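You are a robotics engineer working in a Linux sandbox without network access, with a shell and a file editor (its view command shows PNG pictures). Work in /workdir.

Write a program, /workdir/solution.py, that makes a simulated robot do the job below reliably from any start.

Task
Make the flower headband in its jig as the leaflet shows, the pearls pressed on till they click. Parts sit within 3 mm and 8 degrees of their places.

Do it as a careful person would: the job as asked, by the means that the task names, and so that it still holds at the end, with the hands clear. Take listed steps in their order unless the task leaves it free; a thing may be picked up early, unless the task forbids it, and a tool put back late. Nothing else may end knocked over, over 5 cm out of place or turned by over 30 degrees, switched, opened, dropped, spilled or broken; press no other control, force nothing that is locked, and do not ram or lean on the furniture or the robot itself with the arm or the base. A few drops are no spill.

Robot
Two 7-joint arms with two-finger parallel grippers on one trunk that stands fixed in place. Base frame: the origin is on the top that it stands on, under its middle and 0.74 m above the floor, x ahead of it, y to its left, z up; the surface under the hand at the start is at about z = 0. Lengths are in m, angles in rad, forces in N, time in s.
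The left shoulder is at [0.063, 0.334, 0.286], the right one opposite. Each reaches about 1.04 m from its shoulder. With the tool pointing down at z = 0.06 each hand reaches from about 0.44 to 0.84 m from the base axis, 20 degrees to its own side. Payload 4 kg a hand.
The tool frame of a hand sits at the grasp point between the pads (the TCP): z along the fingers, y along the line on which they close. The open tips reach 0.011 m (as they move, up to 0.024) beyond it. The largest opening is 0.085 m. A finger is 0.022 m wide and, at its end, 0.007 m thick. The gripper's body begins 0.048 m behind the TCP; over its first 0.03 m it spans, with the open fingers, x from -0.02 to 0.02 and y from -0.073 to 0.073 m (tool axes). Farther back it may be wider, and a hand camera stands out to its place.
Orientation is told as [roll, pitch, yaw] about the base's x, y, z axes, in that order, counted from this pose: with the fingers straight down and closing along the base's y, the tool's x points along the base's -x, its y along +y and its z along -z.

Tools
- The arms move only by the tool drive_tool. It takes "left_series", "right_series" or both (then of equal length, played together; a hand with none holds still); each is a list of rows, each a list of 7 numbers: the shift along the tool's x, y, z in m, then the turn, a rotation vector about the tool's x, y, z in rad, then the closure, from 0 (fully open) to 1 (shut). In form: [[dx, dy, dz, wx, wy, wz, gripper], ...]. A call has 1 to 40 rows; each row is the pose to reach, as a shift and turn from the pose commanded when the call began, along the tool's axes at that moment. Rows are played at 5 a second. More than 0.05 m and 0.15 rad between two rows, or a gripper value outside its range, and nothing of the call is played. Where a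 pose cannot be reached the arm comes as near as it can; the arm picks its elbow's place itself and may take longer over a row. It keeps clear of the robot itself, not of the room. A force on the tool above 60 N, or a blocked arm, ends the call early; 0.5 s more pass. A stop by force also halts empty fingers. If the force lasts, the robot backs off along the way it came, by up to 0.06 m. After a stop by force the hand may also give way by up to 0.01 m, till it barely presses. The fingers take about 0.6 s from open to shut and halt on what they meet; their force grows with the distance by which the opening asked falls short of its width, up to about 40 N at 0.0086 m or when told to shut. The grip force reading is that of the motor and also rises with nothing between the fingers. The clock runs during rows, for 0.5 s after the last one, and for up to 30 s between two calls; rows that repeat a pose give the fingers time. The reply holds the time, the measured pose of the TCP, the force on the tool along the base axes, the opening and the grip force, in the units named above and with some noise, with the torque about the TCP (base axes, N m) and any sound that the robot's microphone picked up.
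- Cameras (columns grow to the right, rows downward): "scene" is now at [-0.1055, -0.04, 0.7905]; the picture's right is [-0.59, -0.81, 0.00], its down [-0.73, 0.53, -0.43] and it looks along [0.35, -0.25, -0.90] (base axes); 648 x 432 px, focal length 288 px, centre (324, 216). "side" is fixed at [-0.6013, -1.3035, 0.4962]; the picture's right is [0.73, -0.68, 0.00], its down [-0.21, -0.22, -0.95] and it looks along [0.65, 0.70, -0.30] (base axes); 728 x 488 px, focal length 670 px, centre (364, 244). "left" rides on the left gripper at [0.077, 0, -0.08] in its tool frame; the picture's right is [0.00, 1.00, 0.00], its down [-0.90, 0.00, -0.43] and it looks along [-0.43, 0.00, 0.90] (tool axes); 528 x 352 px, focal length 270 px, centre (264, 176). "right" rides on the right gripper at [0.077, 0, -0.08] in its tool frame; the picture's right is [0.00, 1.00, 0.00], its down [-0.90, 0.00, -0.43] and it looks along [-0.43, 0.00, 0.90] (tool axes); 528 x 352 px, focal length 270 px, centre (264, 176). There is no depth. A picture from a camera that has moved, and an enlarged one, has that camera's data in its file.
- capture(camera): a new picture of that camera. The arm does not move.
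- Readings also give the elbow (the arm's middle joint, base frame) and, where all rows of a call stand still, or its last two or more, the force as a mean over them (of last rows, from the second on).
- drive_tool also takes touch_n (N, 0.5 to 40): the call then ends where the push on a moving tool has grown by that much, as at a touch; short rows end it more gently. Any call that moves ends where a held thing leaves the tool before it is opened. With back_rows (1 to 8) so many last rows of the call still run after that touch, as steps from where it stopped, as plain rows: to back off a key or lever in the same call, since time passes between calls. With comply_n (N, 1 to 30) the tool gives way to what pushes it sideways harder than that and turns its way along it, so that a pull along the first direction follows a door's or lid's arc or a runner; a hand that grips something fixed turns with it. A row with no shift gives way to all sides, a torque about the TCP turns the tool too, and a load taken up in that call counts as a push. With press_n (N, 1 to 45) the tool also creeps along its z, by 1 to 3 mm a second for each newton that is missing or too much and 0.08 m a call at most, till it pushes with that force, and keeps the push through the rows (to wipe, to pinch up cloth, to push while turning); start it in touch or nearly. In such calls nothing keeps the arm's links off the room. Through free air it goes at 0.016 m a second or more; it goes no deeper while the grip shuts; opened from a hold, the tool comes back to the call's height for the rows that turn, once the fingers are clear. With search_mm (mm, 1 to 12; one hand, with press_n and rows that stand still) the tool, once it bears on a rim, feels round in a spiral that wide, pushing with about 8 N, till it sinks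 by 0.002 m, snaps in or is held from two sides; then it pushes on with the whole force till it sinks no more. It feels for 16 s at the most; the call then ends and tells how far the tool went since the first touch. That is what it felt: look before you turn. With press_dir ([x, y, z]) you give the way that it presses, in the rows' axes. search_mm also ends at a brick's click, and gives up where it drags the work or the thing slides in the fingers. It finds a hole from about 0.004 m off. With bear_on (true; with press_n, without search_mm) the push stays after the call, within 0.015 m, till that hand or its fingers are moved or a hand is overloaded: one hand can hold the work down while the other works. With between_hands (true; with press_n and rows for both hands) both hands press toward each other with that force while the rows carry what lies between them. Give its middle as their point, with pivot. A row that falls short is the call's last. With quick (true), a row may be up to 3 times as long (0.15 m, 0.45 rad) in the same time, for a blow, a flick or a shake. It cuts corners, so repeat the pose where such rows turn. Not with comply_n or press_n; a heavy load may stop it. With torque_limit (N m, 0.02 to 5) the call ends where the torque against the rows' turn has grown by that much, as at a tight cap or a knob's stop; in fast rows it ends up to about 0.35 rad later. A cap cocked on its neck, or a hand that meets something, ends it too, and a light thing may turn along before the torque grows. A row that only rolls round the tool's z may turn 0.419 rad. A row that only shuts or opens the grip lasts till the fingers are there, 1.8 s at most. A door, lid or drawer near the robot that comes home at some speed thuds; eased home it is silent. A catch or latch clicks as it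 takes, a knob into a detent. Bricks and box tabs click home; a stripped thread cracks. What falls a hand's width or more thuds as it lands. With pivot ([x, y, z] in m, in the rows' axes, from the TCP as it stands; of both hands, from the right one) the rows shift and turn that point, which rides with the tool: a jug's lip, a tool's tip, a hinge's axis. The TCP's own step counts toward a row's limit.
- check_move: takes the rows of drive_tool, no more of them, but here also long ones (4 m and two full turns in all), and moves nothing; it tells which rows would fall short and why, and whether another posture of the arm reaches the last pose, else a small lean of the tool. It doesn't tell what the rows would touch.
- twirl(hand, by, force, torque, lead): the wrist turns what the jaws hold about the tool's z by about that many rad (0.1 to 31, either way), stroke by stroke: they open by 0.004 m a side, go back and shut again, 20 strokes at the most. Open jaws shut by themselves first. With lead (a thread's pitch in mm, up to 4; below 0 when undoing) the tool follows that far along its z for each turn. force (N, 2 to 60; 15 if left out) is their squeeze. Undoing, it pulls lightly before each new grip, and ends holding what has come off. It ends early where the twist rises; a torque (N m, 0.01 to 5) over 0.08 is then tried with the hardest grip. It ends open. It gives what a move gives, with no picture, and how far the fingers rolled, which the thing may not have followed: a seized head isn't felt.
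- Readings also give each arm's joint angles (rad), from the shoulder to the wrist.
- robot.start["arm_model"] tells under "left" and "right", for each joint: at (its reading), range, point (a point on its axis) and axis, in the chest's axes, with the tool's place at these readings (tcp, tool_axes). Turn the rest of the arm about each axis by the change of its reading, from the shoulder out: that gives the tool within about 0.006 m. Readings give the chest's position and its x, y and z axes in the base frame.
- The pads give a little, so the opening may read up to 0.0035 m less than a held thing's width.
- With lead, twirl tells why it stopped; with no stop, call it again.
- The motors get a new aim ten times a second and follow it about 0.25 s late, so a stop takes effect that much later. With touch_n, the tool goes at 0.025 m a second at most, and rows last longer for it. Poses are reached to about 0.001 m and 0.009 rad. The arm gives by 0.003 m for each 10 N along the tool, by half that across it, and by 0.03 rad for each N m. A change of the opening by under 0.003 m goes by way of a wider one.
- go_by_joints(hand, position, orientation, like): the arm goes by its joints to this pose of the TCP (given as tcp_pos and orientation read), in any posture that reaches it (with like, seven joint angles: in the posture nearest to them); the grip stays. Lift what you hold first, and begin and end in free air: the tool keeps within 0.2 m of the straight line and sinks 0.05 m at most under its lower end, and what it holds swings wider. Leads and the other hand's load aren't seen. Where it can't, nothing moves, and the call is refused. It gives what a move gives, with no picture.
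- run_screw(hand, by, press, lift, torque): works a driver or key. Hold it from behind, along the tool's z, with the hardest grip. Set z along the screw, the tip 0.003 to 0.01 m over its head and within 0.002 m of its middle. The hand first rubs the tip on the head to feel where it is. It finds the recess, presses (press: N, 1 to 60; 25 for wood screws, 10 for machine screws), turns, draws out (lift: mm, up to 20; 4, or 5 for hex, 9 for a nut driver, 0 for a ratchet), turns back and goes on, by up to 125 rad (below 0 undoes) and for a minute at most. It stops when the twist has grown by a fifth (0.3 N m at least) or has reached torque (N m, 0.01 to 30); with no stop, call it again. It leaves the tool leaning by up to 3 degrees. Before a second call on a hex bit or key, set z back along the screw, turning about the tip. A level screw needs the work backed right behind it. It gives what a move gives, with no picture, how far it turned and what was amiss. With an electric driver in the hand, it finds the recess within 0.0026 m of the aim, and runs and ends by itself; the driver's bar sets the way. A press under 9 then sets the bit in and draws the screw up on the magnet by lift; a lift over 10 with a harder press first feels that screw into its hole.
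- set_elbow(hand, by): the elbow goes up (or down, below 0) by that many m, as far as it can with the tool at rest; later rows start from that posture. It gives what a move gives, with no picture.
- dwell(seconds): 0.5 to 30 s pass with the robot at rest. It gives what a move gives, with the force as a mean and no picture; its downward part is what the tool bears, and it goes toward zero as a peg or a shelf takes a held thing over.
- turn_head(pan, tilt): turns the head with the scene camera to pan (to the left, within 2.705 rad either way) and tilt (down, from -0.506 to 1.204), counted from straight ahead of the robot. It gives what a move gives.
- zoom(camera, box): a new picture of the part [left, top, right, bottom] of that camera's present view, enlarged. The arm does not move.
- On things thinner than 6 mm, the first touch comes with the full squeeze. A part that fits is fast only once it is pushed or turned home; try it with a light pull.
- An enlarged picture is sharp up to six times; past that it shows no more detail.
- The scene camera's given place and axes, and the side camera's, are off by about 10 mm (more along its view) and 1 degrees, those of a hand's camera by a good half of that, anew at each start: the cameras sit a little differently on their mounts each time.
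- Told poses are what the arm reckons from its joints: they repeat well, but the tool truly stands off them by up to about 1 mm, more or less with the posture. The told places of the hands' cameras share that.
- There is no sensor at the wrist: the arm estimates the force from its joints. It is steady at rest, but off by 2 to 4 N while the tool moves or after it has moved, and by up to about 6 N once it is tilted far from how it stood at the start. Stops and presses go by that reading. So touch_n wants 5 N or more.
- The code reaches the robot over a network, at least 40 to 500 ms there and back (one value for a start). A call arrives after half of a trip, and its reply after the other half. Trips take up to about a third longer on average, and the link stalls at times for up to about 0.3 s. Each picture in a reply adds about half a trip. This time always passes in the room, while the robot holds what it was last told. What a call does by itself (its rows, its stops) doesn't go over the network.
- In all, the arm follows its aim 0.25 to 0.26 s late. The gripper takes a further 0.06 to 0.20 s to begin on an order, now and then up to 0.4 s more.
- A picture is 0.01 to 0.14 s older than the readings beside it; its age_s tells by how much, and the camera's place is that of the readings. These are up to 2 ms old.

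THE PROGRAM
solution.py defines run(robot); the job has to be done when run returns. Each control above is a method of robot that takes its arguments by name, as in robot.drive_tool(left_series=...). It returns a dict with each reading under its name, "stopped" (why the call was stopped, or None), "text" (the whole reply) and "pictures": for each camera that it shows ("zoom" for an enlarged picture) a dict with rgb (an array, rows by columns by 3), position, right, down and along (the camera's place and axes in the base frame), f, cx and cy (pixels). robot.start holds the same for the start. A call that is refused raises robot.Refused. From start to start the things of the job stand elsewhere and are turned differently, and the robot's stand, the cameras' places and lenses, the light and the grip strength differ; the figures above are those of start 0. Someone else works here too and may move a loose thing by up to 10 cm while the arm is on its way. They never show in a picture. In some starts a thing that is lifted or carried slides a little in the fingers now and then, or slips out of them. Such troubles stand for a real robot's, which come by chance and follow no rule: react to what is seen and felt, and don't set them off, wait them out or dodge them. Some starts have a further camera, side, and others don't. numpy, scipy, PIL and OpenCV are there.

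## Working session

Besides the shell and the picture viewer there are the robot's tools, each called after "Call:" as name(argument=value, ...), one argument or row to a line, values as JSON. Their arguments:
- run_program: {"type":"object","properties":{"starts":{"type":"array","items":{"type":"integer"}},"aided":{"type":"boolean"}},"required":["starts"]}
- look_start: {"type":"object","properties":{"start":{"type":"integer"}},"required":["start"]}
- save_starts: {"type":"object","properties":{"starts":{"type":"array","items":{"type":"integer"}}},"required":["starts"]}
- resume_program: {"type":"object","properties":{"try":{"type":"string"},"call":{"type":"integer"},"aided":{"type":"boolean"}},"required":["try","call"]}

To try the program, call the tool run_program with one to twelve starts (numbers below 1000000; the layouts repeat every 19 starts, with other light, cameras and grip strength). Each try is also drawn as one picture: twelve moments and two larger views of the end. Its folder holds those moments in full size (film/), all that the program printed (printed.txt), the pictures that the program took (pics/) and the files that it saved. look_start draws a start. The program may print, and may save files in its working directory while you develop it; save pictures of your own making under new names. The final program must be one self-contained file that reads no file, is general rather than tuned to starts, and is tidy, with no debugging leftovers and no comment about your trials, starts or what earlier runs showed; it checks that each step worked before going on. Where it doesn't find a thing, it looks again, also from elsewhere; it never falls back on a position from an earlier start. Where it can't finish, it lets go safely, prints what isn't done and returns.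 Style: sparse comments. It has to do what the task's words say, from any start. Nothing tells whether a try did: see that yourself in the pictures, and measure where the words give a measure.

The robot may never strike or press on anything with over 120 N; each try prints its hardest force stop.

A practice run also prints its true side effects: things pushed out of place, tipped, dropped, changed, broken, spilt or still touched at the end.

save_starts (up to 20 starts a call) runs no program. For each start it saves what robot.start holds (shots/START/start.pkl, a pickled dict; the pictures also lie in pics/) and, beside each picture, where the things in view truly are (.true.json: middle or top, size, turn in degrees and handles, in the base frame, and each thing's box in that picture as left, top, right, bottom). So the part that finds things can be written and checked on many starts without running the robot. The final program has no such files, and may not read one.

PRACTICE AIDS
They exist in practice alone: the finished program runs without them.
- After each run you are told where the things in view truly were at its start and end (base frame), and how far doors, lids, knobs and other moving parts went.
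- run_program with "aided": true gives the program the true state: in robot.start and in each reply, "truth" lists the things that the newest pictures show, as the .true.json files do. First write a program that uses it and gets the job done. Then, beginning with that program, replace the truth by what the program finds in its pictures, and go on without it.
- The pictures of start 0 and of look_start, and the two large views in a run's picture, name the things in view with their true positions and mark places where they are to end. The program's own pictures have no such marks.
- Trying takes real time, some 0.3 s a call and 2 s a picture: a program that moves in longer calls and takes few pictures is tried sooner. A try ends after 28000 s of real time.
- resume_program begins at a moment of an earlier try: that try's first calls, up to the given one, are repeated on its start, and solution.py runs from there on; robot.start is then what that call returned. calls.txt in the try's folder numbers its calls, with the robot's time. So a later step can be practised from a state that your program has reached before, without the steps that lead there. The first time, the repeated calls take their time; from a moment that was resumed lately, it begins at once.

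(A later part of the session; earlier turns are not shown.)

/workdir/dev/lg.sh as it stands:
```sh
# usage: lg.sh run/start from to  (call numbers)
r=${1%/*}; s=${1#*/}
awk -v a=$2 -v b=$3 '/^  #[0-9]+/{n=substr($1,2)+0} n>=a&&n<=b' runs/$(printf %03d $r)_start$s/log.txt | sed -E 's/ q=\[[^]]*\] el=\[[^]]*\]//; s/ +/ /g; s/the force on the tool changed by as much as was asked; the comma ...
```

```bash
cd /workdir; sh dev/lg.sh 13/9 336 470 | grep -vE "^(left|right|chest|head|time_s|stopped in)" | grep -v "err=" | cut -c1-250 | awk 'NR<=32 || NR>=88' | head -90; grep -h "stopped in" runs/013_start*/log.txt | sed -E 's/.*(stopped in row [0-9]+ \([a-z]+ hand\): )//' | cut -c1-200 | sort | uniq -c
```

```text
 #337 t=433.1 r n=7 p=[336.4 83.9 146.1] w=85.3 F=[-0.1, 0.7, 2.8] 
 #338 pic 93 right inspect
 #339 pic 94 right inspect
 fit110 inspect pearl x1 p=[373.35 97.87 29.52] yaw=-0.0 d=[3.85 0.87 9.52] [ 0. 0 -0.] share=1.00/72 | truth d=[ 0.35 -0.13 2.52] yaw=91.0 tilt=0
 plan right lean=0 hold=[ 0. 0. 18.45] w=0.016 twist=-39->-34
 #342 t=436.5 r n=3 p=[373.6 97.6 107.9] w=27.6 F=[-2.4, 1.0, 1.7] 
 #343 pic 95 right pick
 fit111 pick pearl x1 p=[374.56 98.66 30.08] yaw=-0.0 d=[1.21 0.79 0.55] [ 0. 0 0.] share=1.00/72 | truth d=[1.56 0.66 3.08] yaw=91.0 tilt=0
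 fit112 pick pearl x2 p=[372.47 97.9 26.45] yaw=-0.0 d=[-0.88 0.03 -3.07] [0 0 -0.] share=0.96/138 | truth d=[-0.53 -0.1 -0.55] yaw=91.0 tilt=0
 fit113 pick pearl x1 p=[372.71 98.12 27. ] yaw=-0.0 d=[0.24 0.22 0. ] [0 0. -0.] share=1.00/72 | truth d=[-0.29 0.12 0. ] yaw=91.0 tilt=0
 #344 t=438.4 r n=4 p=[373.3 97.3 64.9] w=27.6 F=[-0.6, 0.0, -0.1] 
 #345 t=440.3 r n=6 p=[372.7 97.7 45.8] w=27.6 F=[-0.1, 0.1, 1.8] {'touch_n': 8} 
 #346 t=441.9 r n=3 p=[372.7 97.7 45.9] w=15.6 F=[-0.2, 0.1, 2.3] 
 #347 t=443.4 r n=4 p=[372.6 97.7 53.3] w=15.6 F=[-0.1, 0.0, 1.4] 
 #348 t=444.9 r n=4 p=[372.6 97.5 93.7] w=15.6 F=[-0.4, 0.6, 1.2] 
 #349 pic 96 right in_hand
 fit114 in_hand pearl x1 p=[373.34 98.81 74.89] yaw=0.1 d=[ 0.9 -0.54 0 ] [ 0. 0 -0.] share=0.96/54 | truth d=[ 0.34 0.81 -0.11] yaw=91.0 tilt=0
 fit115 in_hand pearl x1 p=[373.93 99.03 75.64] yaw=0.1 d=[ 1.52 -0.59 -0.75] [ 0. 0 -0.] share=0.96/53 | truth d=[0.93 1.03 0.64] yaw=91.0 tilt=0
 #351 t=447.5 r n=5 p=[300.8 -29.7 93. ] w=7.3 F=[0.3, 0.7, 1.6] stopped in row 5 (right hand): the held thing left the tool; the commanded pose is now the measured one 
!! pearl: the right hand was stopped on its way; trying again
 #352 t=448.9 r n=3 p=[300.9 -29.6 93. ] w=28.3 F=[0.4, 0.7, 1.6] 
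 #353 t=450.8 r n=6 p=[300.4 -30.3 153.2] w=28.3 F=[-2.1, 2.2, 0.3] 
 #355 t=452.9 r n=2 p=[266.7 -38.7 145.3] w=85.3 F=[1.0, 0.5, 1.1] 
 #356 pic 97 right inspect
 #358 t=455.6 r n=6 p=[334.8 140.8 145.3] w=85.3 F=[-1.5, -2.1, 0.6] 
 #359 pic 98 right inspect
 #360 pic 99 right inspect
 fit116 inspect pearl x1 p=[372.75 148.12 29.61] yaw=-0.0 d=[4.25 1.12 9.61] [ 0. 0 -0.] share=1.00/72 | truth d=[-0.25 0.12 2.61] yaw=91.0 tilt=0
 plan right lean=0 hold=[ 0. 0. 18.45] w=0.016 twist=-42->-49
 #363 t=458.4 r n=3 p=[373.2 147.8 108.6] w=28.1 F=[-0.6, -0.2, 0.1] 
 #364 pic 100 right pick
 fit117 pick pearl x1 p=[373.99 148.85 29.82] yaw=-0.0 d=[1.24 0.74 0.21] [ 0. 0 -0.] share=1.00/72 | truth d=[0.99 0.85 2.82] yaw=91.0 tilt=0
 #412 pic 118 left inspect
 #413 pic 119 left inspect
 fit133 inspect pearl x1 p=[279.36 25.66 18.55] yaw=0.0 d=[-1.14 2.66 -1.45] [0 0. 0.] share=0.35/25 | truth d=[ 43.36 -45.34 11.55] yaw=138.0 tilt=133
 #414 pic 120 left inspect
 fit134 inspect pearl x1 p=[489.13 -51.23 21.96] yaw=-0.0 d=[ 1.63 -1.23 1.96] [ 0. 0. -0.] share=0.03/2 | truth d=[164.13 -29.23 -23.04] yaw=76.0 tilt=0
 #416 t=517.6 l n=4 p=[272.3 57.4 145.8] w=84.8 F=[1.4, 1.9, 1.0] 
 #417 pic 121 left inspect
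 #418 pic 122 left inspect
 fit135 inspect pearl x1 p=[279.82 29.11 2.88] yaw=0.0 d=[ 0.32 3.11 -17.12] [0 0 0.] share=0.22/16 | truth d=[ 43.82 -41.89 -4.12] yaw=138.0 tilt=133
 #419 pic 123 left inspect
 fit136 inspect pearl x1 p=[237.08 68.71 14.32] yaw=-0.0 d=[ 1.58 1.71 -5.68] [0 0. -0.] share=0.99/71 | truth d=[ 1.08 -2.29 7.32] yaw=138.0 tilt=133
 plan left lean=0 hold=[ 0. 0. 18.45] w=0.016 twist=-19->-20
 #422 t=521.3 l n=3 p=[238.3 69. 93.8] w=28.3 F=[1.2, 1.2, 1.1] 
 #423 pic 124 left pick
 fit137 pick pearl x1 p=[236.18 69.05 13.46] yaw=-0.0 d=[-0.9 0.34 -0.86] [ 0. 0. -0.] share=1.00/72 | truth d=[ 0.18 -1.95 6.46] yaw=138.0 tilt=133
 fit138 pick pearl x2 p=[236.18 69.86 11.48] yaw=-0.0 d=[-0.9 1.15 -2.84] [0 0. -0.] share=0.84/121 | truth d=[ 0.18 -1.14 4.48] yaw=138.0 tilt=133
 #424 t=523.1 l n=4 p=[237.5 69.7 50.2] w=28.3 F=[1.6, 0.9, 1.8] 
 #425 t=525.0 l n=6 p=[237.3 69.8 30.4] w=28.3 F=[1.8, 1.8, 2.2] {'touch_n': 8} 
 #426 t=526.7 l n=3 p=[237.8 69.4 33.3] w=12.7 F=[1.0, 2.6, 9.4] 
 #427 t=528.2 l n=4 p=[237.7 69.1 38.6] w=12.5 F=[1.1, 2.3, 0.0] 
 #428 t=529.9 l n=5 p=[237.6 69.9 94.2] w=12.5 F=[1.3, 0.7, 0.8] 
 #429 pic 125 left in_hand
 fit139 in_hand pearl x1 p=[238.48 68.04 75.08] yaw=-0.1 d=[ 2.12 -1.24 0. ] [0 0. 0.] share=0.46/19 | truth d=[ 0.48 -3.96 6.08] yaw=125.0 tilt=111
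 fit140 in_hand pearl x1 p=[237.12 71.98 68.62] yaw=-0.1 d=[-2.05 -0.95 6.44] [0. 0. 0.] share=0.95/39 | truth d=[-0.88 -0.02 -0.38] yaw=125.0 tilt=111
 #431 t=532.3 l n=6 p=[341.8 -56.2 100.4] w=12.5 F=[1.1, 2.8, 0.7] 
 #432 pic 126 left thread
 fit141 in_hand pearl x1 p=[341.44 -54.18 75. ] yaw=0.8 d=[ 0.18 0.05 0 ] [ 0. 0 -0.] share=0.95/39 | truth d=[-0.56 -0.18 0. ] yaw=126.0 tilt=111
 fit142 find_post white x1 p=[344.69 -75.57 41. ] yaw=44.8 d=[-0.23 0.4 0. ] [ 0. 0. -0.19] share=1.00/136 | truth d=[-1.31 0.43 0. ] yaw=-45.0 tilt=0
 #433 t=534.0 l n=3 p=[345.9 -77.6 94.8] w=12.5 F=[1.3, 0.8, 1.2] 
 #434 t=535.2 l n=3 p=[345.8 -77.7 85.7] w=12.5 F=[1.0, 0.5, 1.3] 
 #435 t=537.1 l n=6 p=[346.6 -78.4 82.5] w=12.5 F=[-0.6, 1.7, 2.8] {'touch_n': 6} stopped in row 6 (left hand): the force on the tool changed by as much as was asked; the commanded pose now lies on the row's li
!! searching
 #436 t=542.5 l n=2 p=[351.5 -82.5 77. ] w=12.5 F=[1.7, 0.4, 3.2] {'press_n': 8, 'search_mm': 4} stopped in row 2 (left hand): it sank and bears again, or is held from two sides; the commanded pose is now the m
the left tool went since the first touch: [0.0047, -0.004, -0.0049]
 #437 t=544.2 l n=5 p=[352.2 -83.5 76.5] w=12.5 F=[1.4, 3.3, 10.8] {'touch_n': 14} 
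!! pearl: no click; trying again
 #438 t=546.7 l n=3 p=[352. -83.6 77. ] w=27.6 F=[1.7, 1.8, 1.0] 
 #439 t=548.4 l n=5 p=[351.3 -82.1 131.8] w=27.6 F=[0.8, 0.8, 1.1] 
 #441 t=550.6 l n=2 p=[342.9 -49.6 145.4] w=85.3 F=[0.7, 1.3, 1.5] 
 #442 pic 127 left inspect
 #444 t=553.4 l n=6 p=[465.9 -13.6 144.8] w=85.3 F=[1.2, 1.0, 0.6] 
 #445 pic 128 left inspect
 #447 t=556.2 l n=7 p=[ 268.3 -147.2 145.8] w=85.3 F=[2.2, 0.4, 0.7] 
 #448 pic 129 left inspect
 #449 pic 130 left inspect
 fit143 inspect pearl x1 p=[ 276.9 -175.25 -10.15] yaw=-0.0 d=[ -1.6 6.75 -30.15] [ 0. 0 -0.] share=0.32/23 | truth d=[-48.1 -47.25 -55.15] yaw=63.0 tilt=0
 #450 pic 131 left inspect
 fit144 inspect pearl x1 p=[342.73 -53.66 17.55] yaw=0.0 d=[ 1.23 -0.66 -2.45] [0 0. 0.] share=0.38/16 | truth d=[-11.27 27.34 -34.45] yaw=115.0 tilt=100
 #451 pic 132 left inspect
 fit145 inspect pearl x1 p=[368.5 -53. 20. ] yaw=0.0 d=[0. 0. 0.] [0. 0. 0.] share=0.00/0 | truth d=[ 14.5 28. -32. ] yaw=115.0 tilt=100
 #453 t=559.7 l n=5 p=[350. -23.7 146.3] w=85.3 F=[1.1, 0.2, 1.6] 
 #454 pic 133 left inspect
 #455 pic 134 left inspect
 fit146 inspect pearl x1 p=[345.72 -81.34 8.46] yaw=0.0 d=[ -1.78 0.66 -11.54] [0. 0. 0.] share=0.31/22 | truth d=[ -8.28 -0.34 -43.54] yaw=115.0 tilt=100
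 #456 pic 135 left inspect
 fit147 inspect pearl x1 p=[481.88 -45.15 39.58] yaw=0.0 d=[-7.62 -6.15 19.58] [ 0. 0 0.] share=0.10/7 | truth d=[127.88 35.85 -12.42] yaw=115.0 tilt=100
 #458 t=562.3 l n=2 p=[329.8 -51.1 146.3] w=85.3 F=[1.1, 1.4, -0.5] 
 #459 pic 136 left inspect
      5 it sank and bears again, or is held from two sides; the commanded pose is now the measured one
      5 it sank and bears again, or is held from two sides; the commanded pose is now the measured one 
     12 the force on the tool changed by as much as was asked; the commanded pose now lies on the row's line, as far along as the tool got 
     10 the force on the tool changed by as much as was asked; the commanded pose now lies on the row's line, as far along as the tool got ['heard: snap']
      1 the held thing left the tool; the commanded pose is now the measured one 
```

```bash
cd /workdir && ls && wc -l src/* && cat src/a_head.py src/b_view.py
```

```text
dev
pics
runs
shots
solution.py
src
start0
  112 src/a_head.py
  285 src/b_view.py
  147 src/c_fit.py
  132 src/d_arm.py
  166 src/e_plan.py
  433 src/f_job.py
 1275 total
"""Makes the flower headband in its jig: band, three layers of petal rings, three pearls."""
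from collections import namedtuple
import itertools

import cv2
import numpy as np
from scipy.ndimage import map_coordinates
from scipy.optimize import least_squares
from scipy.spatial.transform import Rotation

pi = np.pi
deg = np.radians
UP = np.array([0.0, 0.0, 1.0])

# The kit. The jig and the band share a frame: origin in the arc's centre, x to the middle post.
JIG_TOP = 0.012
PLATE = (-0.073, 0.094, -0.094, 0.094)
ARC_R, ARC_HALF_WIDTH, ARC_END = 0.062, 0.002, deg(138)
BAND_H, PAD_R, POST_R, POST_RING = 0.014, 0.0145, 0.0025, 0.077
POSTS = {'left': (deg(44), 0.032), 'middle': (0.0, 0.038), 'right': (deg(-44), 0.032)}
RING_H, PEARL_R, PEARL_FOOT = 0.006, 0.008, 0.007
PEARL_PROFILE = np.array([(0.0044, -0.007), (0.0073, -0.0036), (0.008, 0), (0.0073, 0.0036), (0.0044, 0.007)])
BOARD_TOP, PEDESTAL = 0.012, 0.020
STRIP = (0.150, 0.045)
LEAFLET_W, LEAFLET_H, LEAFLET_LEAN = 0.42, 0.265, 0.125
WALL_BEHIND_JIG = 0.42

Ring = namedtuple('Ring', 'petals tip petal_half across')
RINGS = {
    'green': Ring(8, 0.0289, 0.0073, 0.0533), 'pink': Ring(6, 0.0244, 0.0080, 0.0437),
    'purple': Ring(5, 0.0212, 0.0068, 0.0380), 'blue': Ring(5, 0.0212, 0.0068, 0.0380),
    'white': Ring(8, 0.0161, 0.0040, 0.0295), 'yellow': Ring(6, 0.0146, 0.0046, 0.0266)}
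HUES = {'green': (115, 35), 'pink': (335, 28), 'band': (335, 28), 'purple': (268, 24),
        'blue': (210, 17), 'yellow': (62, 20), 'wood': (31, 13)}

# The leaflet's steps 3 to 6. Each ring has a petal pointing to the jig's right.
STEPS = [('blue', 'right'), ('purple', 'left'), ('green', 'middle'),
         ('yellow', 'right'), ('yellow', 'left'), ('pink', 'middle'), ('white', 'middle'),
         ('pearl', 'right'), ('pearl', 'left'), ('pearl', 'middle')]
PETAL_YAW = -pi / 2


class Trouble(Exception):
    pass


def wrap(a, period=2 * pi):
    return (a + period / 2) % period - period / 2


def norm(v):
    return np.linalg.norm(v, axis=-1)


def heading(a):
    return np.stack([np.cos(a), np.sin(a), np.zeros_like(a)], -1)


def turn(rotvec):
    return Rotation.from_rotvec(rotvec).as_matrix()


def frame(position=(0, 0, 0), rotation=None, yaw=0.0):
    T = np.eye(4)
    T[:3, :3] = turn(UP * yaw) if rotation is None else rotation
    T[:3, 3] = position
    return T


def inv(T):
    return frame(-T[:3, :3].T @ T[:3, 3], T[:3, :3].T)


def apply(T, points):
    return np.asarray(points) @ T[:3, :3].T + T[:3, 3]


def shifted(T, shift):
    return frame(T[:3, 3] + shift, T[:3, :3])


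def nudged(T, step):
    return T @ frame(step[:3], turn(step[3:]))


def rotvec_of(T):
    return Rotation.from_matrix(T[:3, :3]).as_rotvec()


def step_to(start, end):
    gap = inv(start) @ end
    return np.r_[gap[:3, 3], rotvec_of(gap)]


def yaw_of(T):
    return np.arctan2(T[..., 1, 0] - T[..., 0, 1], T[..., 0, 0] + T[..., 1, 1])


def tilt_of(T):
    return np.arccos(np.clip(T[..., 2, 2], -1, 1))


def ramp(x, low, high):
    return np.clip((x - low) / (high - low), 0, 1)


def post_foot(post):
    return POST_RING * heading(POSTS[post][0])


def post_tip(post):
    return post_foot(post) + UP * POSTS[post][1]


# ---------------------------------------------------------------- pictures

def grey_of(rgb):
    """The colour that this camera gives the grey table."""
    px = rgb[::3, ::3].reshape(-1, 3).astype(float)
    px = px[(px.min(1) > 50) & (px.max(1) < 250)]
    if len(px) < 100:
        return np.full(3, 170.0)
    chroma = np.log(px[:, [0, 2]] / px[:, [1]])
    centre = np.zeros(2)
    for radius in (0.25, 0.12, 0.06, 0.04):
        distance = norm(chroma - centre)
        near = distance <= max(radius, np.percentile(distance, 2))
        centre = np.median(chroma[near], 0)
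    return np.exp([centre[0], 0, centre[1]]) * np.median(px[near, 1])


class View:
    """A picture with the camera's corrected pose, and maps of how much each pixel looks like a part."""

    def __init__(self, picture, grey, fix=np.zeros(6)):
        self.rgb = (picture['rgb'] / grey).astype(np.float32)
        u, _, vt = np.linalg.svd(np.array([picture['right'], picture['down'], picture['along']], float).T)
        self.told = frame(picture['position'], u @ vt)
        self.pose = nudged(self.told, fix)
        self.f = picture['f']
        self.centre = np.array([picture['cx'], picture['cy']]) - 0.5
        self.size = np.array(self.rgb.shape[1::-1])
        self.hand = None
        self.maps = {}

    @property
    def eye(self):
        return self.pose[:3, 3]

    def project(self, points, pose=None):
        local = apply(inv(self.pose if pose is None else pose), points)
        return self.f * local[..., :2] / np.maximum(local[..., 2:], 1e-6) + self.centre

    def rays(self, pixels):
        xy = (np.asarray(pixels, float) - self.centre) / self.f
        return np.concatenate([xy, np.ones_like(xy[..., :1])], -1) @ self.pose[:3, :3].T

    def at_height(self, point, z):
        return self.eye + (point - self.eye) * (z - self.eye[2]) / (point[2] - self.eye[2])

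    def inside(self, pixels, margin=1):
        return np.all((pixels >= margin) & (pixels <= self.size - 1 - margin), -1)

    def shows(self, points):
        seen = self.inside(self.project(points))
        return seen if self.hand is None else seen & ~behind_fingers(points, self.eye, *self.hand)

    def sample(self, name, pixels):
        return map_coordinates(self.map(name), [pixels[..., 1], pixels[..., 0]], order=1, mode='nearest')

    def contrast(self, name, within, without):
        if name == 'any':
            return norm(np.stack([self.sample(k, within) - self.sample(k, without) for k in range(3)], -1))
        return self.sample(name, within) - self.sample(name, without)

    def map(self, name):
        if name not in self.maps:
            smooth = cv2.GaussianBlur(self.rgb, (0, 0), 0.7)
            low, high = smooth.min(2), smooth.max(2)
            if name in HUES:
                hue, saturation, _ = cv2.split(cv2.cvtColor(smooth, cv2.COLOR_RGB2HSV))
                middle, half = HUES[name]
                least = {'blue': 0.3, 'pink': 0.08, 'band': 0.08}.get(name, 0.15)
                value = (ramp(abs(wrap(hue - middle, 360)), half + 7, half - 7)
                         * ramp(saturation, least, least + 0.2) * ramp(high, 0.2, 0.4))
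            elif name == 'white':
                value = np.maximum(2 * low - high, 0)
            else:
                value = np.sqrt(smooth[..., name])
            self.maps[name] = value.astype(np.float32)
        return self.maps[name]


def tip_reach(width):
    """How far the fingertips stand beyond the TCP at this opening."""
    return np.sqrt(0.0575 ** 2 - (width / 2 - 0.0056) ** 2) - 0.033


def behind_fingers(points, eye, tool, width):
    to_tool = inv(tool)
    start, end = apply(to_tool, eye), apply(to_tool, points)
    rise = np.maximum(end[..., 2] - start[2], 1e-6)
    hidden = np.zeros(end.shape[:-1], bool)
    tip = tip_reach(width) + 0.002
    for z in np.linspace(tip, tip - 0.07, 15):
        p = start + (end - start) * np.minimum((z - start[2]) / rise, 1)[..., None]
        linkage = z < tip - 0.039
        inner = min(width / 2 - 0.0005, 0.058 + z)
        outer, half = (0.075, 0.021) if linkage else (width / 2 + 0.016, 0.0125)
        hidden |= (p[..., 2] < tip) & (abs(p[..., 0]) < half) & (abs(p[..., 1]) > inner) & (abs(p[..., 1]) < outer)
    return hidden


class Plan:
    """A view laid flat on a level plane."""

    def __init__(self, view, z, centre, half, step, leaflet=None):
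        self.view, self.step = view, step
        offsets = np.arange(-half, half, step)
        x, y = np.meshgrid(centre[0] + offsets, centre[1] + offsets)
        self.points = np.stack([x, y, np.full_like(x, z)], -1)
        self.pixels = view.project(self.points).astype(np.float32)
        self.known = view.inside(self.pixels)
        if leaflet is not None:
            self.known &= ~behind_leaflet(self.points, view.eye, leaflet)
        self.grain = norm(view.eye - [centre[0], centre[1], z]) / view.f

    def map(self, name):
        image = self.view.map(name)
        if self.step > 1.5 * self.grain:
            image = cv2.GaussianBlur(image, (0, 0), 0.4 * self.step / self.grain)
        return cv2.remap(image, self.pixels[..., 0], self.pixels[..., 1], cv2.INTER_LINEAR) * self.known

    def mean(self, image, inner, outer):
        n = int(outer / self.step) + 1
        r = np.hypot(*np.mgrid[-n:n + 1, -n:n + 1]) * self.step
        kernel = ((r >= inner) & (r <= outer)).astype(np.float32)
        return cv2.filter2D(image.astype(np.float32), -1, kernel / kernel.sum(), borderType=cv2.BORDER_CONSTANT)

    def sample(self, image, points):
        cells = (points[..., :2] - self.points[0, 0, :2]) / self.step
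        return map_coordinates(image.astype(np.float32), [cells[..., 1], cells[..., 0]], order=1)

    def peaks(self, score, least, apart, most=12):
        n = 2 * int(apart / self.step) + 1
        rows, cols = np.nonzero((score >= cv2.dilate(score, np.ones((n, n)))) & (score > least))
        found = []
        for i in np.argsort(-score[rows, cols]):
            p = self.points[rows[i], cols[i]]
            if all(norm(p - q) > apart for _, q in found):
                found.append((float(score[rows[i], cols[i]]), p))
            if len(found) == most:
                break
        return found


def behind_leaflet(points, eye, leaflet):
    start, end = apply(inv(leaflet), eye), apply(inv(leaflet), points)
    normal = np.array([LEAFLET_H, 0, -LEAFLET_LEAN])
    a, b = start @ normal, end @ normal
    hit = start + (end - start) * (a / np.minimum(a - b, -1e-9))[..., None]
    return (b > -0.002) & (abs(hit[..., 1]) < LEAFLET_W / 2 + 0.012) & (hit[..., 2] < LEAFLET_H + 0.01)


# ---------------------------------------------------------------- finding things roughly

def turned(points, yaws):
    c, s = np.cos(yaws)[..., None], np.sin(yaws)[..., None]
    x, y, z = np.asarray(points, float).T
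    return np.stack([c * x - s * y, s * x + c * y, z + 0 * c], -1)


def plate_edges(count=12):
    x0, x1, y0, y1 = PLATE
    t = np.linspace(0.06, 0.94, count)
    xs, ys, one = x0 + (x1 - x0) * t, y0 + (y1 - y0) * t, np.ones(count)
    sides = [(x0 * one, ys, pi), (x1 * one, ys, 0), (xs, y0 * one, -pi / 2), (xs, y1 * one, pi / 2)]
    return (np.vstack([np.c_[x, y, 0 * one] for x, y, _ in sides]),
            np.vstack([heading(a * one) for _, _, a in sides]))


def spot_jig(view, centre, half):
    plan = Plan(view, JIG_TOP, centre, half, 0.0015)
    light = plan.map('white')
    ground = cv2.morphologyEx(light, cv2.MORPH_OPEN, np.ones((7, 7)))
    line = ramp((light - ground) / (ground + 0.2), 0.1, 0.35) * (ground > 0.3)
    line = cv2.dilate(line, np.ones((3, 3)))
    score = plan.mean(line, ARC_R - 0.0015, ARC_R + 0.0015) - 0.6 * (
        plan.mean(line, 0.025, 0.05) + plan.mean(line, 0.070, 0.076))
    yaws = deg(np.arange(0, 360, 2.0))
    angles = deg(np.arange(-178, 180, 4.0))
    pattern = np.where(abs(angles) < ARC_END, 1.0, -2.0) / np.sum(abs(angles) < ARC_END)
    edge, out = plate_edges()
    found = []
    for value, p in plan.peaks(score, 0.22, 0.03, 4):
        arc = plan.sample(line, p + turned(ARC_R * heading(angles), yaws)) @ pattern
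        within, beyond = (plan.sample(ground, p + turned(edge + d * out, yaws)) for d in (-0.006, 0.010))
        fit = arc + 0.7 * np.mean(ramp((beyond - within) / (within + 0.1), 0.05, 0.2) * (within > 0.3), 1)
        if fit.max() > 0.6:
            found.append((fit.max(), frame(p, yaw=yaws[fit.argmax()])))
    return sorted(found, key=lambda item: -item[0])


def spot_leaflet(view, jig):
    """The frame at the middle of the leaflet's lower edge, x pointing behind it."""
    across = np.linspace(-0.48, 0.48, 17) * LEAFLET_W
    up = np.linspace(0.1, 0.7, 7)[:, None] * [LEAFLET_LEAN, 0, LEAFLET_H]
    slope, side = np.array([LEAFLET_LEAN, 0, LEAFLET_H]) * 0.03, np.array([0, LEAFLET_W / 2, 0])
    foot = np.c_[0 * across, across, 0 * across]
    paper = np.vstack([foot + slope, up + 0.97 * side, up - 0.97 * side])
    around = np.vstack([foot - [0.008, 0, 0], up + 1.05 * side, up - 1.05 * side])
    light = cv2.dilate(view.map('white'), np.ones((3, 3)))

    def level(points, image):
        pixels = view.project(points)
        cols, rows = np.clip(pixels.round(), 0, view.size - 1).astype(int).transpose(3, 0, 1, 2)
        return np.where(view.inside(pixels), image[rows, cols], np.nan)

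    best = np.array([0.2, 0.0, 0.0])
    for spans, steps in (((0.12, 0.2, 0.5), (0.008, 0.016, 0.04)), ((0.008, 0.016, 0.04), (0.002, 0.003, 0.008))):
        xs, ys, yaws = (np.arange(b - s, b + s + 1e-9, d) for b, s, d in zip(best, spans, steps))
        places = apply(jig, [(x, y, -JIG_TOP) for x in xs for y in ys])[:, None, None]
        rise = (level(places + turned(paper, yaws + yaw_of(jig)), light)
                - level(places + turned(around, yaws + yaw_of(jig)), view.map('white')))
        score = np.mean(np.clip(np.nan_to_num(rise), -0.1, 0.25), -1) / 0.25
        i, k = np.unravel_index(score.argmax(), score.shape)
        best = np.array([xs[i // len(ys)], ys[i % len(ys)], yaws[k]])
    return score.max(), jig @ frame([best[0], best[1], -JIG_TOP], yaw=best[2])


def spot_band(view, centre, half, z, leaflet):
    plan = Plan(view, z + BAND_H / 2, centre, half, 0.002, leaflet)
    pink = plan.map('band')
    wide = cv2.dilate(pink, np.ones((3, 3)))
    yaws = deg(np.arange(0, 360, 2.0))
    circle = heading(deg(np.arange(0, 360, 45.0)))
    pads = np.vstack([post_foot(post) + 0.009 * circle for post in POSTS])
    arc = ARC_R * heading(np.linspace(-ARC_END, ARC_END, 40))
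    clear = np.vstack([0.042 * circle, ARC_R * heading(deg(np.arange(152, 210, 8.0))),
                       0.082 * heading(deg(np.r_[-22, 22, 75:290:30]))])
    found = []
    for _, p in plan.peaks(plan.mean(wide, 0.059, 0.065) - plan.mean(wide, 0, 0.045), 0.25, 0.02, 4):
        fit = sum(weight * plan.sample(image, p + turned(points, yaws)).mean(1)
                  for weight, image, points in ((0.5, pink, pads), (0.5, wide, arc), (-1, pink, clear)))
        if fit.max() > 0.45:
            found.append((fit.max(), frame([p[0], p[1], z], yaw=yaws[fit.argmax()])))
    return sorted(found, key=lambda item: -item[0])


def spot_rings(view, kind, centre, half, z, leaflet):
    ring = RINGS[kind]
    plan = Plan(view, z, centre, half, max(0.001, half / 300), leaflet)
    like = plan.map(kind)
    inner = plan.mean(like, 0.0045, 0.68 * ring.tip)
    score = inner - plan.mean(like, 1.15 * ring.tip, 1.5 * ring.tip)
    if kind == 'white':
        score = np.tanh(score / 0.6) * (plan.mean(plan.known, 0, 1.2 * ring.tip) > 0.95)
    angles = np.linspace(0, 2 * pi, 120, endpoint=False)
    found = []
    for value, p in plan.peaks(score, 0.3, ring.tip):
        circles = ring.tip * np.array([0.76, 0.84, 0.92])[:, None, None] * heading(angles)
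        around = plan.sample(like, p + circles).mean(0)
        petals = np.mean((around - around.mean()) * np.exp(1j * ring.petals * angles))
        clarity = abs(petals) / (around.std() + 0.02)
        if clarity > 0.3:
            found.append((value * clarity, frame(p, yaw=np.angle(petals) / ring.petals)))
    return sorted(found, key=lambda item: -item[0])


def spot_pearls(view, centre, half, z, leaflet):
    plan = Plan(view, z, centre, half, max(0.001, half / 300), leaflet)
    light = plan.map('white')
    score = plan.mean(light, 0, 0.006) - plan.mean(light, 0.011, 0.015)
    circle = heading(np.linspace(0, 2 * pi, 24, endpoint=False))
    found = []
    for _, p in plan.peaks(score * (plan.mean(plan.known, 0, 0.012) > 0.95), 0.15, 0.012, 30):
        body = np.percentile(plan.sample(light, p + np.vstack([r * circle for r in (0, 0.0025, 0.005)])), 15)
        rise = body - np.percentile(plan.sample(light, p + 0.0125 * circle), 75)
        if rise > 0.1 and body > 0.7:
            found.append((rise, frame(p)))
    return sorted(found, key=lambda item: -item[0])


def spot_strip(view, centre, half, leaflet):
    """The pearls on their narrow wooden strip."""
    plan = Plan(view, JIG_TOP, centre, half, 0.002, leaflet)
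    wood = cv2.morphologyEx((plan.map('wood') > 0.5).astype(np.uint8), cv2.MORPH_CLOSE, np.ones((5, 5)))
    found = []
    for outline in cv2.findContours(wood, cv2.RETR_EXTERNAL, cv2.CHAIN_APPROX_SIMPLE)[0]:
        (col, row), sides, _ = cv2.minAreaRect(outline)
        if np.all(abs(np.sort(sides)[::-1] * plan.step - STRIP) < (0.02, 0.016)):
            middle = plan.points[int(row), int(col)]
            pearls = [item for item in spot_pearls(view, middle, 0.1, PEDESTAL + PEARL_FOOT, leaflet)
                      if cv2.pointPolygonTest(cv2.convexHull(outline), tuple(
                          (item[1][:2, 3] - plan.points[0, 0, :2]) / plan.step), True) > -4]
            found = max(found, pearls, key=len)
    return found
```

```bash
cd /workdir && cat src/c_fit.py src/d_arm.py
```

```text
# ---------------------------------------------------------------- measuring things exactly

Shape = namedtuple('Shape', 'feature outline')
Fit = namedtuple('Fit', 'pose share count fix')


def prism(points, normals, low, high):
    def outline(eye):
        away = np.sum((points - eye) * normals, 1) > 0
        return points + UP * np.where(away, high, low)[:, None], normals, np.cross(UP, normals)
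    return outline


def band_shape():
    arc = heading(np.linspace(-ARC_END + 0.03, ARC_END - 0.03, 130))
    rim = heading(np.linspace(-2.2, 2.2, 50))
    points = [(ARC_R + ARC_HALF_WIDTH) * arc, (ARC_R - ARC_HALF_WIDTH) * arc]
    normals = [arc, -arc]
    free = np.all([norm(points[0] - post_foot(post)) > PAD_R + 0.002 for post in POSTS], 0)
    points[0], normals[0] = points[0][free], arc[free]
    for post, (angle, _) in POSTS.items():
        normals.append(turned(rim, np.array(angle)))
        points.append(post_foot(post) + PAD_R * normals[-1])
    for side in (1, -1):
        points.append((ARC_R + np.linspace(-0.001, 0.001, 6))[:, None] * heading(side * ARC_END))
        normals.append(np.tile(heading(side * (ARC_END + pi / 2)), (6, 1)))
    return Shape('band', prism(np.vstack(points), np.vstack(normals), 0.0005, BAND_H - 0.0005))


def ring_shape(kind):
    ring = RINGS[kind]
    cap = heading(np.linspace(-1.35, 1.35, 17))
    yaws = np.arange(ring.petals) * 2 * pi / ring.petals
    points = turned(cap * ring.petal_half + [ring.tip - ring.petal_half, 0, 0], yaws).reshape(-1, 3)
    normals = turned(cap, yaws).reshape(-1, 3)

    def outline(eye):
        # The rounded edge is half an ellipse in section; the outline runs where the sight line grazes it.
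        sight = points - eye
        slope = np.sum(sight * normals, 1) / abs(sight[:, 2])
        wide, high = 0.6 * ring.petal_half, 0.36 * RING_H
        angle = np.arctan2(high * slope, wide)
        grazed = points + normals * (wide * (np.cos(angle) - 1))[:, None] + UP * (high * np.sin(angle))[:, None]
        return grazed, normals, np.cross(UP, normals)
    return Shape(kind, outline)


def pearl_outline(eye):
    sight = eye / norm(eye)
    u = np.cross(sight, np.eye(3)[np.argmin(abs(sight))])
    u /= norm(u)
    circle = heading(np.linspace(0, 2 * pi, 72, endpoint=False))[:, :2] @ [u, np.cross(sight, u)]
    normals = circle + sight * PEARL_R / norm(eye)
    outward = heading(np.arctan2(normals[:, 1], normals[:, 0]))
    rims = outward[:, None] * PEARL_PROFILE[:, :1] + UP * PEARL_PROFILE[:, 1:]
    farthest = np.argmax(np.sum(rims * normals[:, None], -1), 1)
    return rims[np.arange(len(rims)), farthest], circle, np.cross(sight, circle)


def arc_shape():
    arc = heading(np.linspace(-ARC_END + 0.06, ARC_END - 0.06, 110))
    normals = np.vstack([arc, -arc])
    return Shape('white', prism(ARC_R * np.vstack([arc, arc]) + ARC_HALF_WIDTH * normals, normals, 0, 0))


def plate_outline(eye):
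    edge, out = plate_edges(24)
    away = np.sum((edge - eye) * out, 1) > 0
    return edge[away], -out[away], np.cross(UP, out[away])


SHAPES = {'arc': arc_shape(), 'plate': Shape('white', plate_outline), 'band': band_shape(),
          'pearl': Shape('white', pearl_outline), **{kind: ring_shape(kind) for kind in RINGS}}
CAMERA_DOUBT = np.array([0.005, 0.005, 0.008, 0.012, 0.012, 0.012])


def find_edges(view, shape, pose, reach, covered):
    """Seeks the shape's outline within reach of where the pose puts it."""
    local, normals, tangents = shape.outline(apply(inv(pose), view.eye))
    points = apply(pose, local)
    shown = view.shows(points) & ~hidden_by(points, view.eye, covered)
    local, points, normals, tangents = local[shown], points[shown], normals[shown], tangents[shown]
    pixels = view.project(points)
    along = view.project(apply(pose, local + 1e-4 * tangents)) - pixels
    across = np.c_[along[:, 1], -along[:, 0]] / norm(along)[:, None]
    gain = np.sum(across * (view.project(apply(pose, local + 1e-4 * normals)) - pixels), 1)
    across *= np.sign(gain)[:, None]
    metres = norm(points - view.eye) / view.f
    steps = np.linspace(-1, 1, 61)
    span = np.maximum(reach / metres, 3.0)[:, None]
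    probes = pixels[:, None] + (span * steps)[..., None] * across[:, None]
    gap = np.maximum(span / 20, 1.5)[..., None] * across[:, None]
    drop = view.contrast(shape.feature, probes - gap, probes + gap)
    best = np.argmax(drop * (1 - 0.4 * steps ** 2), 1)
    peak = drop[np.arange(len(best)), best]
    weight = np.maximum(drop - 0.6 * peak[:, None], 0) * (abs(steps - steps[best][:, None]) * span < np.maximum(span / 10, 2))
    offset = span[:, 0] * (weight @ steps) / (weight.sum(1) + 1e-9)
    found = pixels + offset[:, None] * across
    good = (peak > 0.08) & (best > 0) & (best < len(steps) - 1) & view.inside(found, 2)
    return local[good], found[good], across[good] * metres[good, None], len(local)


def hidden_by(points, eye, discs):
    hidden = np.zeros(len(points), bool)
    for centre, radius in discs:
        cross = eye + (points - eye) * ((centre[2] - eye[2]) / (points[:, 2] - eye[2]))[:, None]
        hidden |= norm(cross - centre) < radius
    return hidden


def refine(kind, views, pose, spread, reach=0.003, least=0.0007, about=None, fix=None, covered=(), shaded=False):
    """Fits a part's pose to its outline in the views; with fix, the camera's mounting too.

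    spread is the doubt about the given pose, in its own axes or those of about: three shifts and three turns.
    """
    shape = SHAPES[kind]
    if shaded and shape.feature == 'white':
        shape = shape._replace(feature='any')
    about = pose if about is None else about
    doubt = np.maximum(np.r_[spread, CAMERA_DOUBT if fix is not None else []], 1e-7)
    x = np.r_[np.zeros(6), fix if fix is not None else []] / doubt

    def moved(x):
        return nudged(about, (x * doubt)[:6]) @ inv(about) @ pose

    def misses(x, edges):
        part, out = moved(x), []
        for view, (local, found, across, _) in zip(views, edges):
            camera = view.pose if fix is None else nudged(view.told, (x * doubt)[6:])
            out.append(np.sum((view.project(apply(part, local), camera) - found) * across, 1))
        return np.concatenate(out)

    for window in np.maximum(reach * np.array([1, 0.6, 0.3, 0, 0]), least):
        edges = [find_edges(view, shape, moved(x), window, covered) for view in views]
        trust = np.concatenate([np.full(len(e[0]), min(1, 30 / max(len(e[0]), 1))) for e in edges]) / 1e-4 ** 2
        for scale in (window / 2, window / 3, window / 4, window / 4):
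            miss = misses(x, edges)
            slopes = np.stack([misses(x + 1e-3 * e, edges) - miss for e in np.eye(len(x))], 1) / 1e-3
            weighted = slopes.T * trust / (1 + (miss / scale) ** 2) ** 2
            x = x - np.linalg.solve(weighted @ slopes + np.eye(len(x)), weighted @ miss + x)
        if fix is not None:
            for view in views:
                view.pose = nudged(view.told, (x * doubt)[6:])
    count = int(np.sum(abs(misses(x, edges)) < 0.0004))
    return Fit(moved(x), count / max(sum(e[3] for e in edges), 20), count, (x * doubt)[6:])


# ---------------------------------------------------------------- the arms

DOWN = np.diag([-1.0, 1.0, -1.0, 1.0])
MOUNT = frame([0.077, 0, -0.0804], turn([0, deg(-25.5), 0]) @ turn(UP * pi / 2))
WRIST = np.array([0, 0, -0.3095, 1])
NEAREST, FARTHEST, MOST_TWIST = 0.257, 0.722, 2.85
FULL_OPENING, FINGER_HALF = 0.085, 0.011


def pointing(position, yaw, lean=0.0):
    """The tool's pose with the fingers down, leaning about the line on which they close."""
    return frame(position, turn(UP * yaw) @ turn([0, lean, 0])) @ DOWN


def line(start, end, stride=0.04):
    step = step_to(start, end)
    count = int(max(norm(step[:3]) / stride, norm(step[3:]) / 0.13)) + 1
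    return [nudged(start, step * (i + 1) / count) for i in range(count)]


def zoom_box(picture, camera, centre, radius):
    local = apply(inv(camera), centre)
    size = np.array(picture['rgb'].shape[1::-1])
    half = size / size[1] * np.clip(picture['f'] * radius / local[2], size[1] / 12, size[1] / 2)
    middle = np.clip(picture['f'] * local[:2] / local[2] + [picture['cx'], picture['cy']], half, size - half)
    return np.r_[middle - half, middle + half].tolist()


class Arm:
    def __init__(self, robot, side):
        self.robot, self.side = robot, side
        self.outward = 1 if side == 'left' else -1
        start = robot.start
        points = start['arm_model'][side]['point']
        self.shoulder = np.add(start['chest position'], [points[0][0], points[0][1], points[1][2]])
        self.picture = start['pictures'][side]
        self.grey, self.fix = grey_of(self.picture['rgb']), np.zeros(6)
        self.offset, self.looks = np.zeros(3), 0
        self.read(start)
        self.mount = inv(self.pose) @ View(self.picture, self.grey).told
        if norm(step_to(MOUNT, self.mount)) < 0.006:
            self.mount = MOUNT
        self.aim, self.moves_since_stop = self.pose, 1
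        self.opening = FULL_OPENING
        self.jig = None
        self.heard = ''

    def read(self, reply):
        side = self.side
        rotation = Rotation.from_euler('xyz', reply[side + '_orientation']).as_matrix()
        self.pose = frame(self.offset + reply[side + '_tcp_pos'], rotation) @ DOWN
        self.width, self.force = reply[side + '_width'], np.array(reply[side + '_ft_force'])
        self.joints, self.elbow = reply[side + '_joint angles'], np.array(reply[side + '_elbow'])

    def bearing(self, poses):
        out = (poses @ WRIST)[..., :3] - self.shoulder
        return np.arctan2(out[..., 1], out[..., 0])

    def twist(self, poses):
        """About the last joint's angle: 0 with the camera facing the arm's own foot."""
        return wrap(yaw_of(poses @ DOWN) - self.bearing(poses) - pi)

    def present_twist(self):
        joint = -self.outward * self.joints[6]
        return joint + wrap(self.twist(self.aim) - joint)

    def rows(self, poses):
        closure = float(np.clip(1 - self.opening / FULL_OPENING, 0, 1))
        steps = np.array([step_to(self.aim, pose) for pose in poses])
        for before, step in zip(steps, steps[1:]):
            if norm(step[3:] - before[3:]) > pi:
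                step[3:] *= 1 - 2 * pi / norm(step[3:])
        return {self.side + '_series': [[*step, closure] for step in steps.tolist()]}

    def can_follow(self, poses):
        picks = np.unique(np.linspace(0, len(poses) - 1, 40).round().astype(int))
        try:
            reply = self.robot.check_move(**self.rows([poses[i] for i in picks]))
        except self.robot.Refused:
            return False
        return 'every row is in reach' in reply['text']

    def drive(self, poses, **options):
        """Plays the poses and tells whether the tool got to the last one."""
        for part in np.array_split(np.array(poses), (len(poses) + 21) // 22):
            start = self.aim
            reply = self.robot.drive_tool(**self.rows(part), **options)
            self.read(reply)
            self.heard += str(reply.get('heard', ''))
            miss = self.pose[:3, 3] - part[-1][:3, 3]
            if reply['stopped'] and 'touch_n' in options and 'line' in reply['stopped']:
                way = part[-1][:3, 3] - start[:3, 3]
                self.aim, self.moves_since_stop = shifted(part[-1], way * (miss @ way) / (way @ way)), 2
                return False
            if reply['stopped'] or 'press_n' in options or norm(miss) > 0.008 or norm(step_to(self.pose, part[-1])[3:]) > 0.04:
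                self.aim, self.moves_since_stop = self.pose, 1
                return False
            self.aim = part[-1]
            if not options and norm(self.aim[:3, 3] - start[:3, 3]) > 0.01:
                # The commanded pose isn't told after a stop; the readings of free moves average out to it.
                self.moves_since_stop = min(self.moves_since_stop + 1, 30)
                self.aim = shifted(self.aim, miss / self.moves_since_stop)
        return True

    def go(self, pose, stride=0.04, **options):
        return self.drive(line(self.aim, pose, stride) + [pose], **options)

    def rise(self, by, stride=0.015, **options):
        return self.go(shifted(self.aim, UP * by), stride, **options)

    def set_opening(self, opening):
        self.opening = min(opening, FULL_OPENING)
        self.drive([self.aim] * 3)

    def raise_elbow(self):
        self.read(self.robot.set_elbow(hand=self.side, by=0.3))

    def look(self, centre=None, radius=None):
        if centre is None:
            picture = self.robot.capture(camera=self.side)['pictures'][self.side]
        else:
            box = zoom_box(self.picture, nudged(self.pose @ self.mount, self.fix), centre, radius)
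            picture = self.robot.zoom(camera=self.side, box=box)['pictures']['zoom']
        view = View(picture, self.grey, self.fix)
        view.hand = (view.told @ inv(self.mount), self.width)
        # The tool's readings stand a little off the camera's; everything is reckoned by the camera's.
        self.looks += 1
        self.offset = self.offset + (view.hand[0] - self.pose)[:3, 3] / self.looks
        self.pose = view.hand[0]
        return view
```

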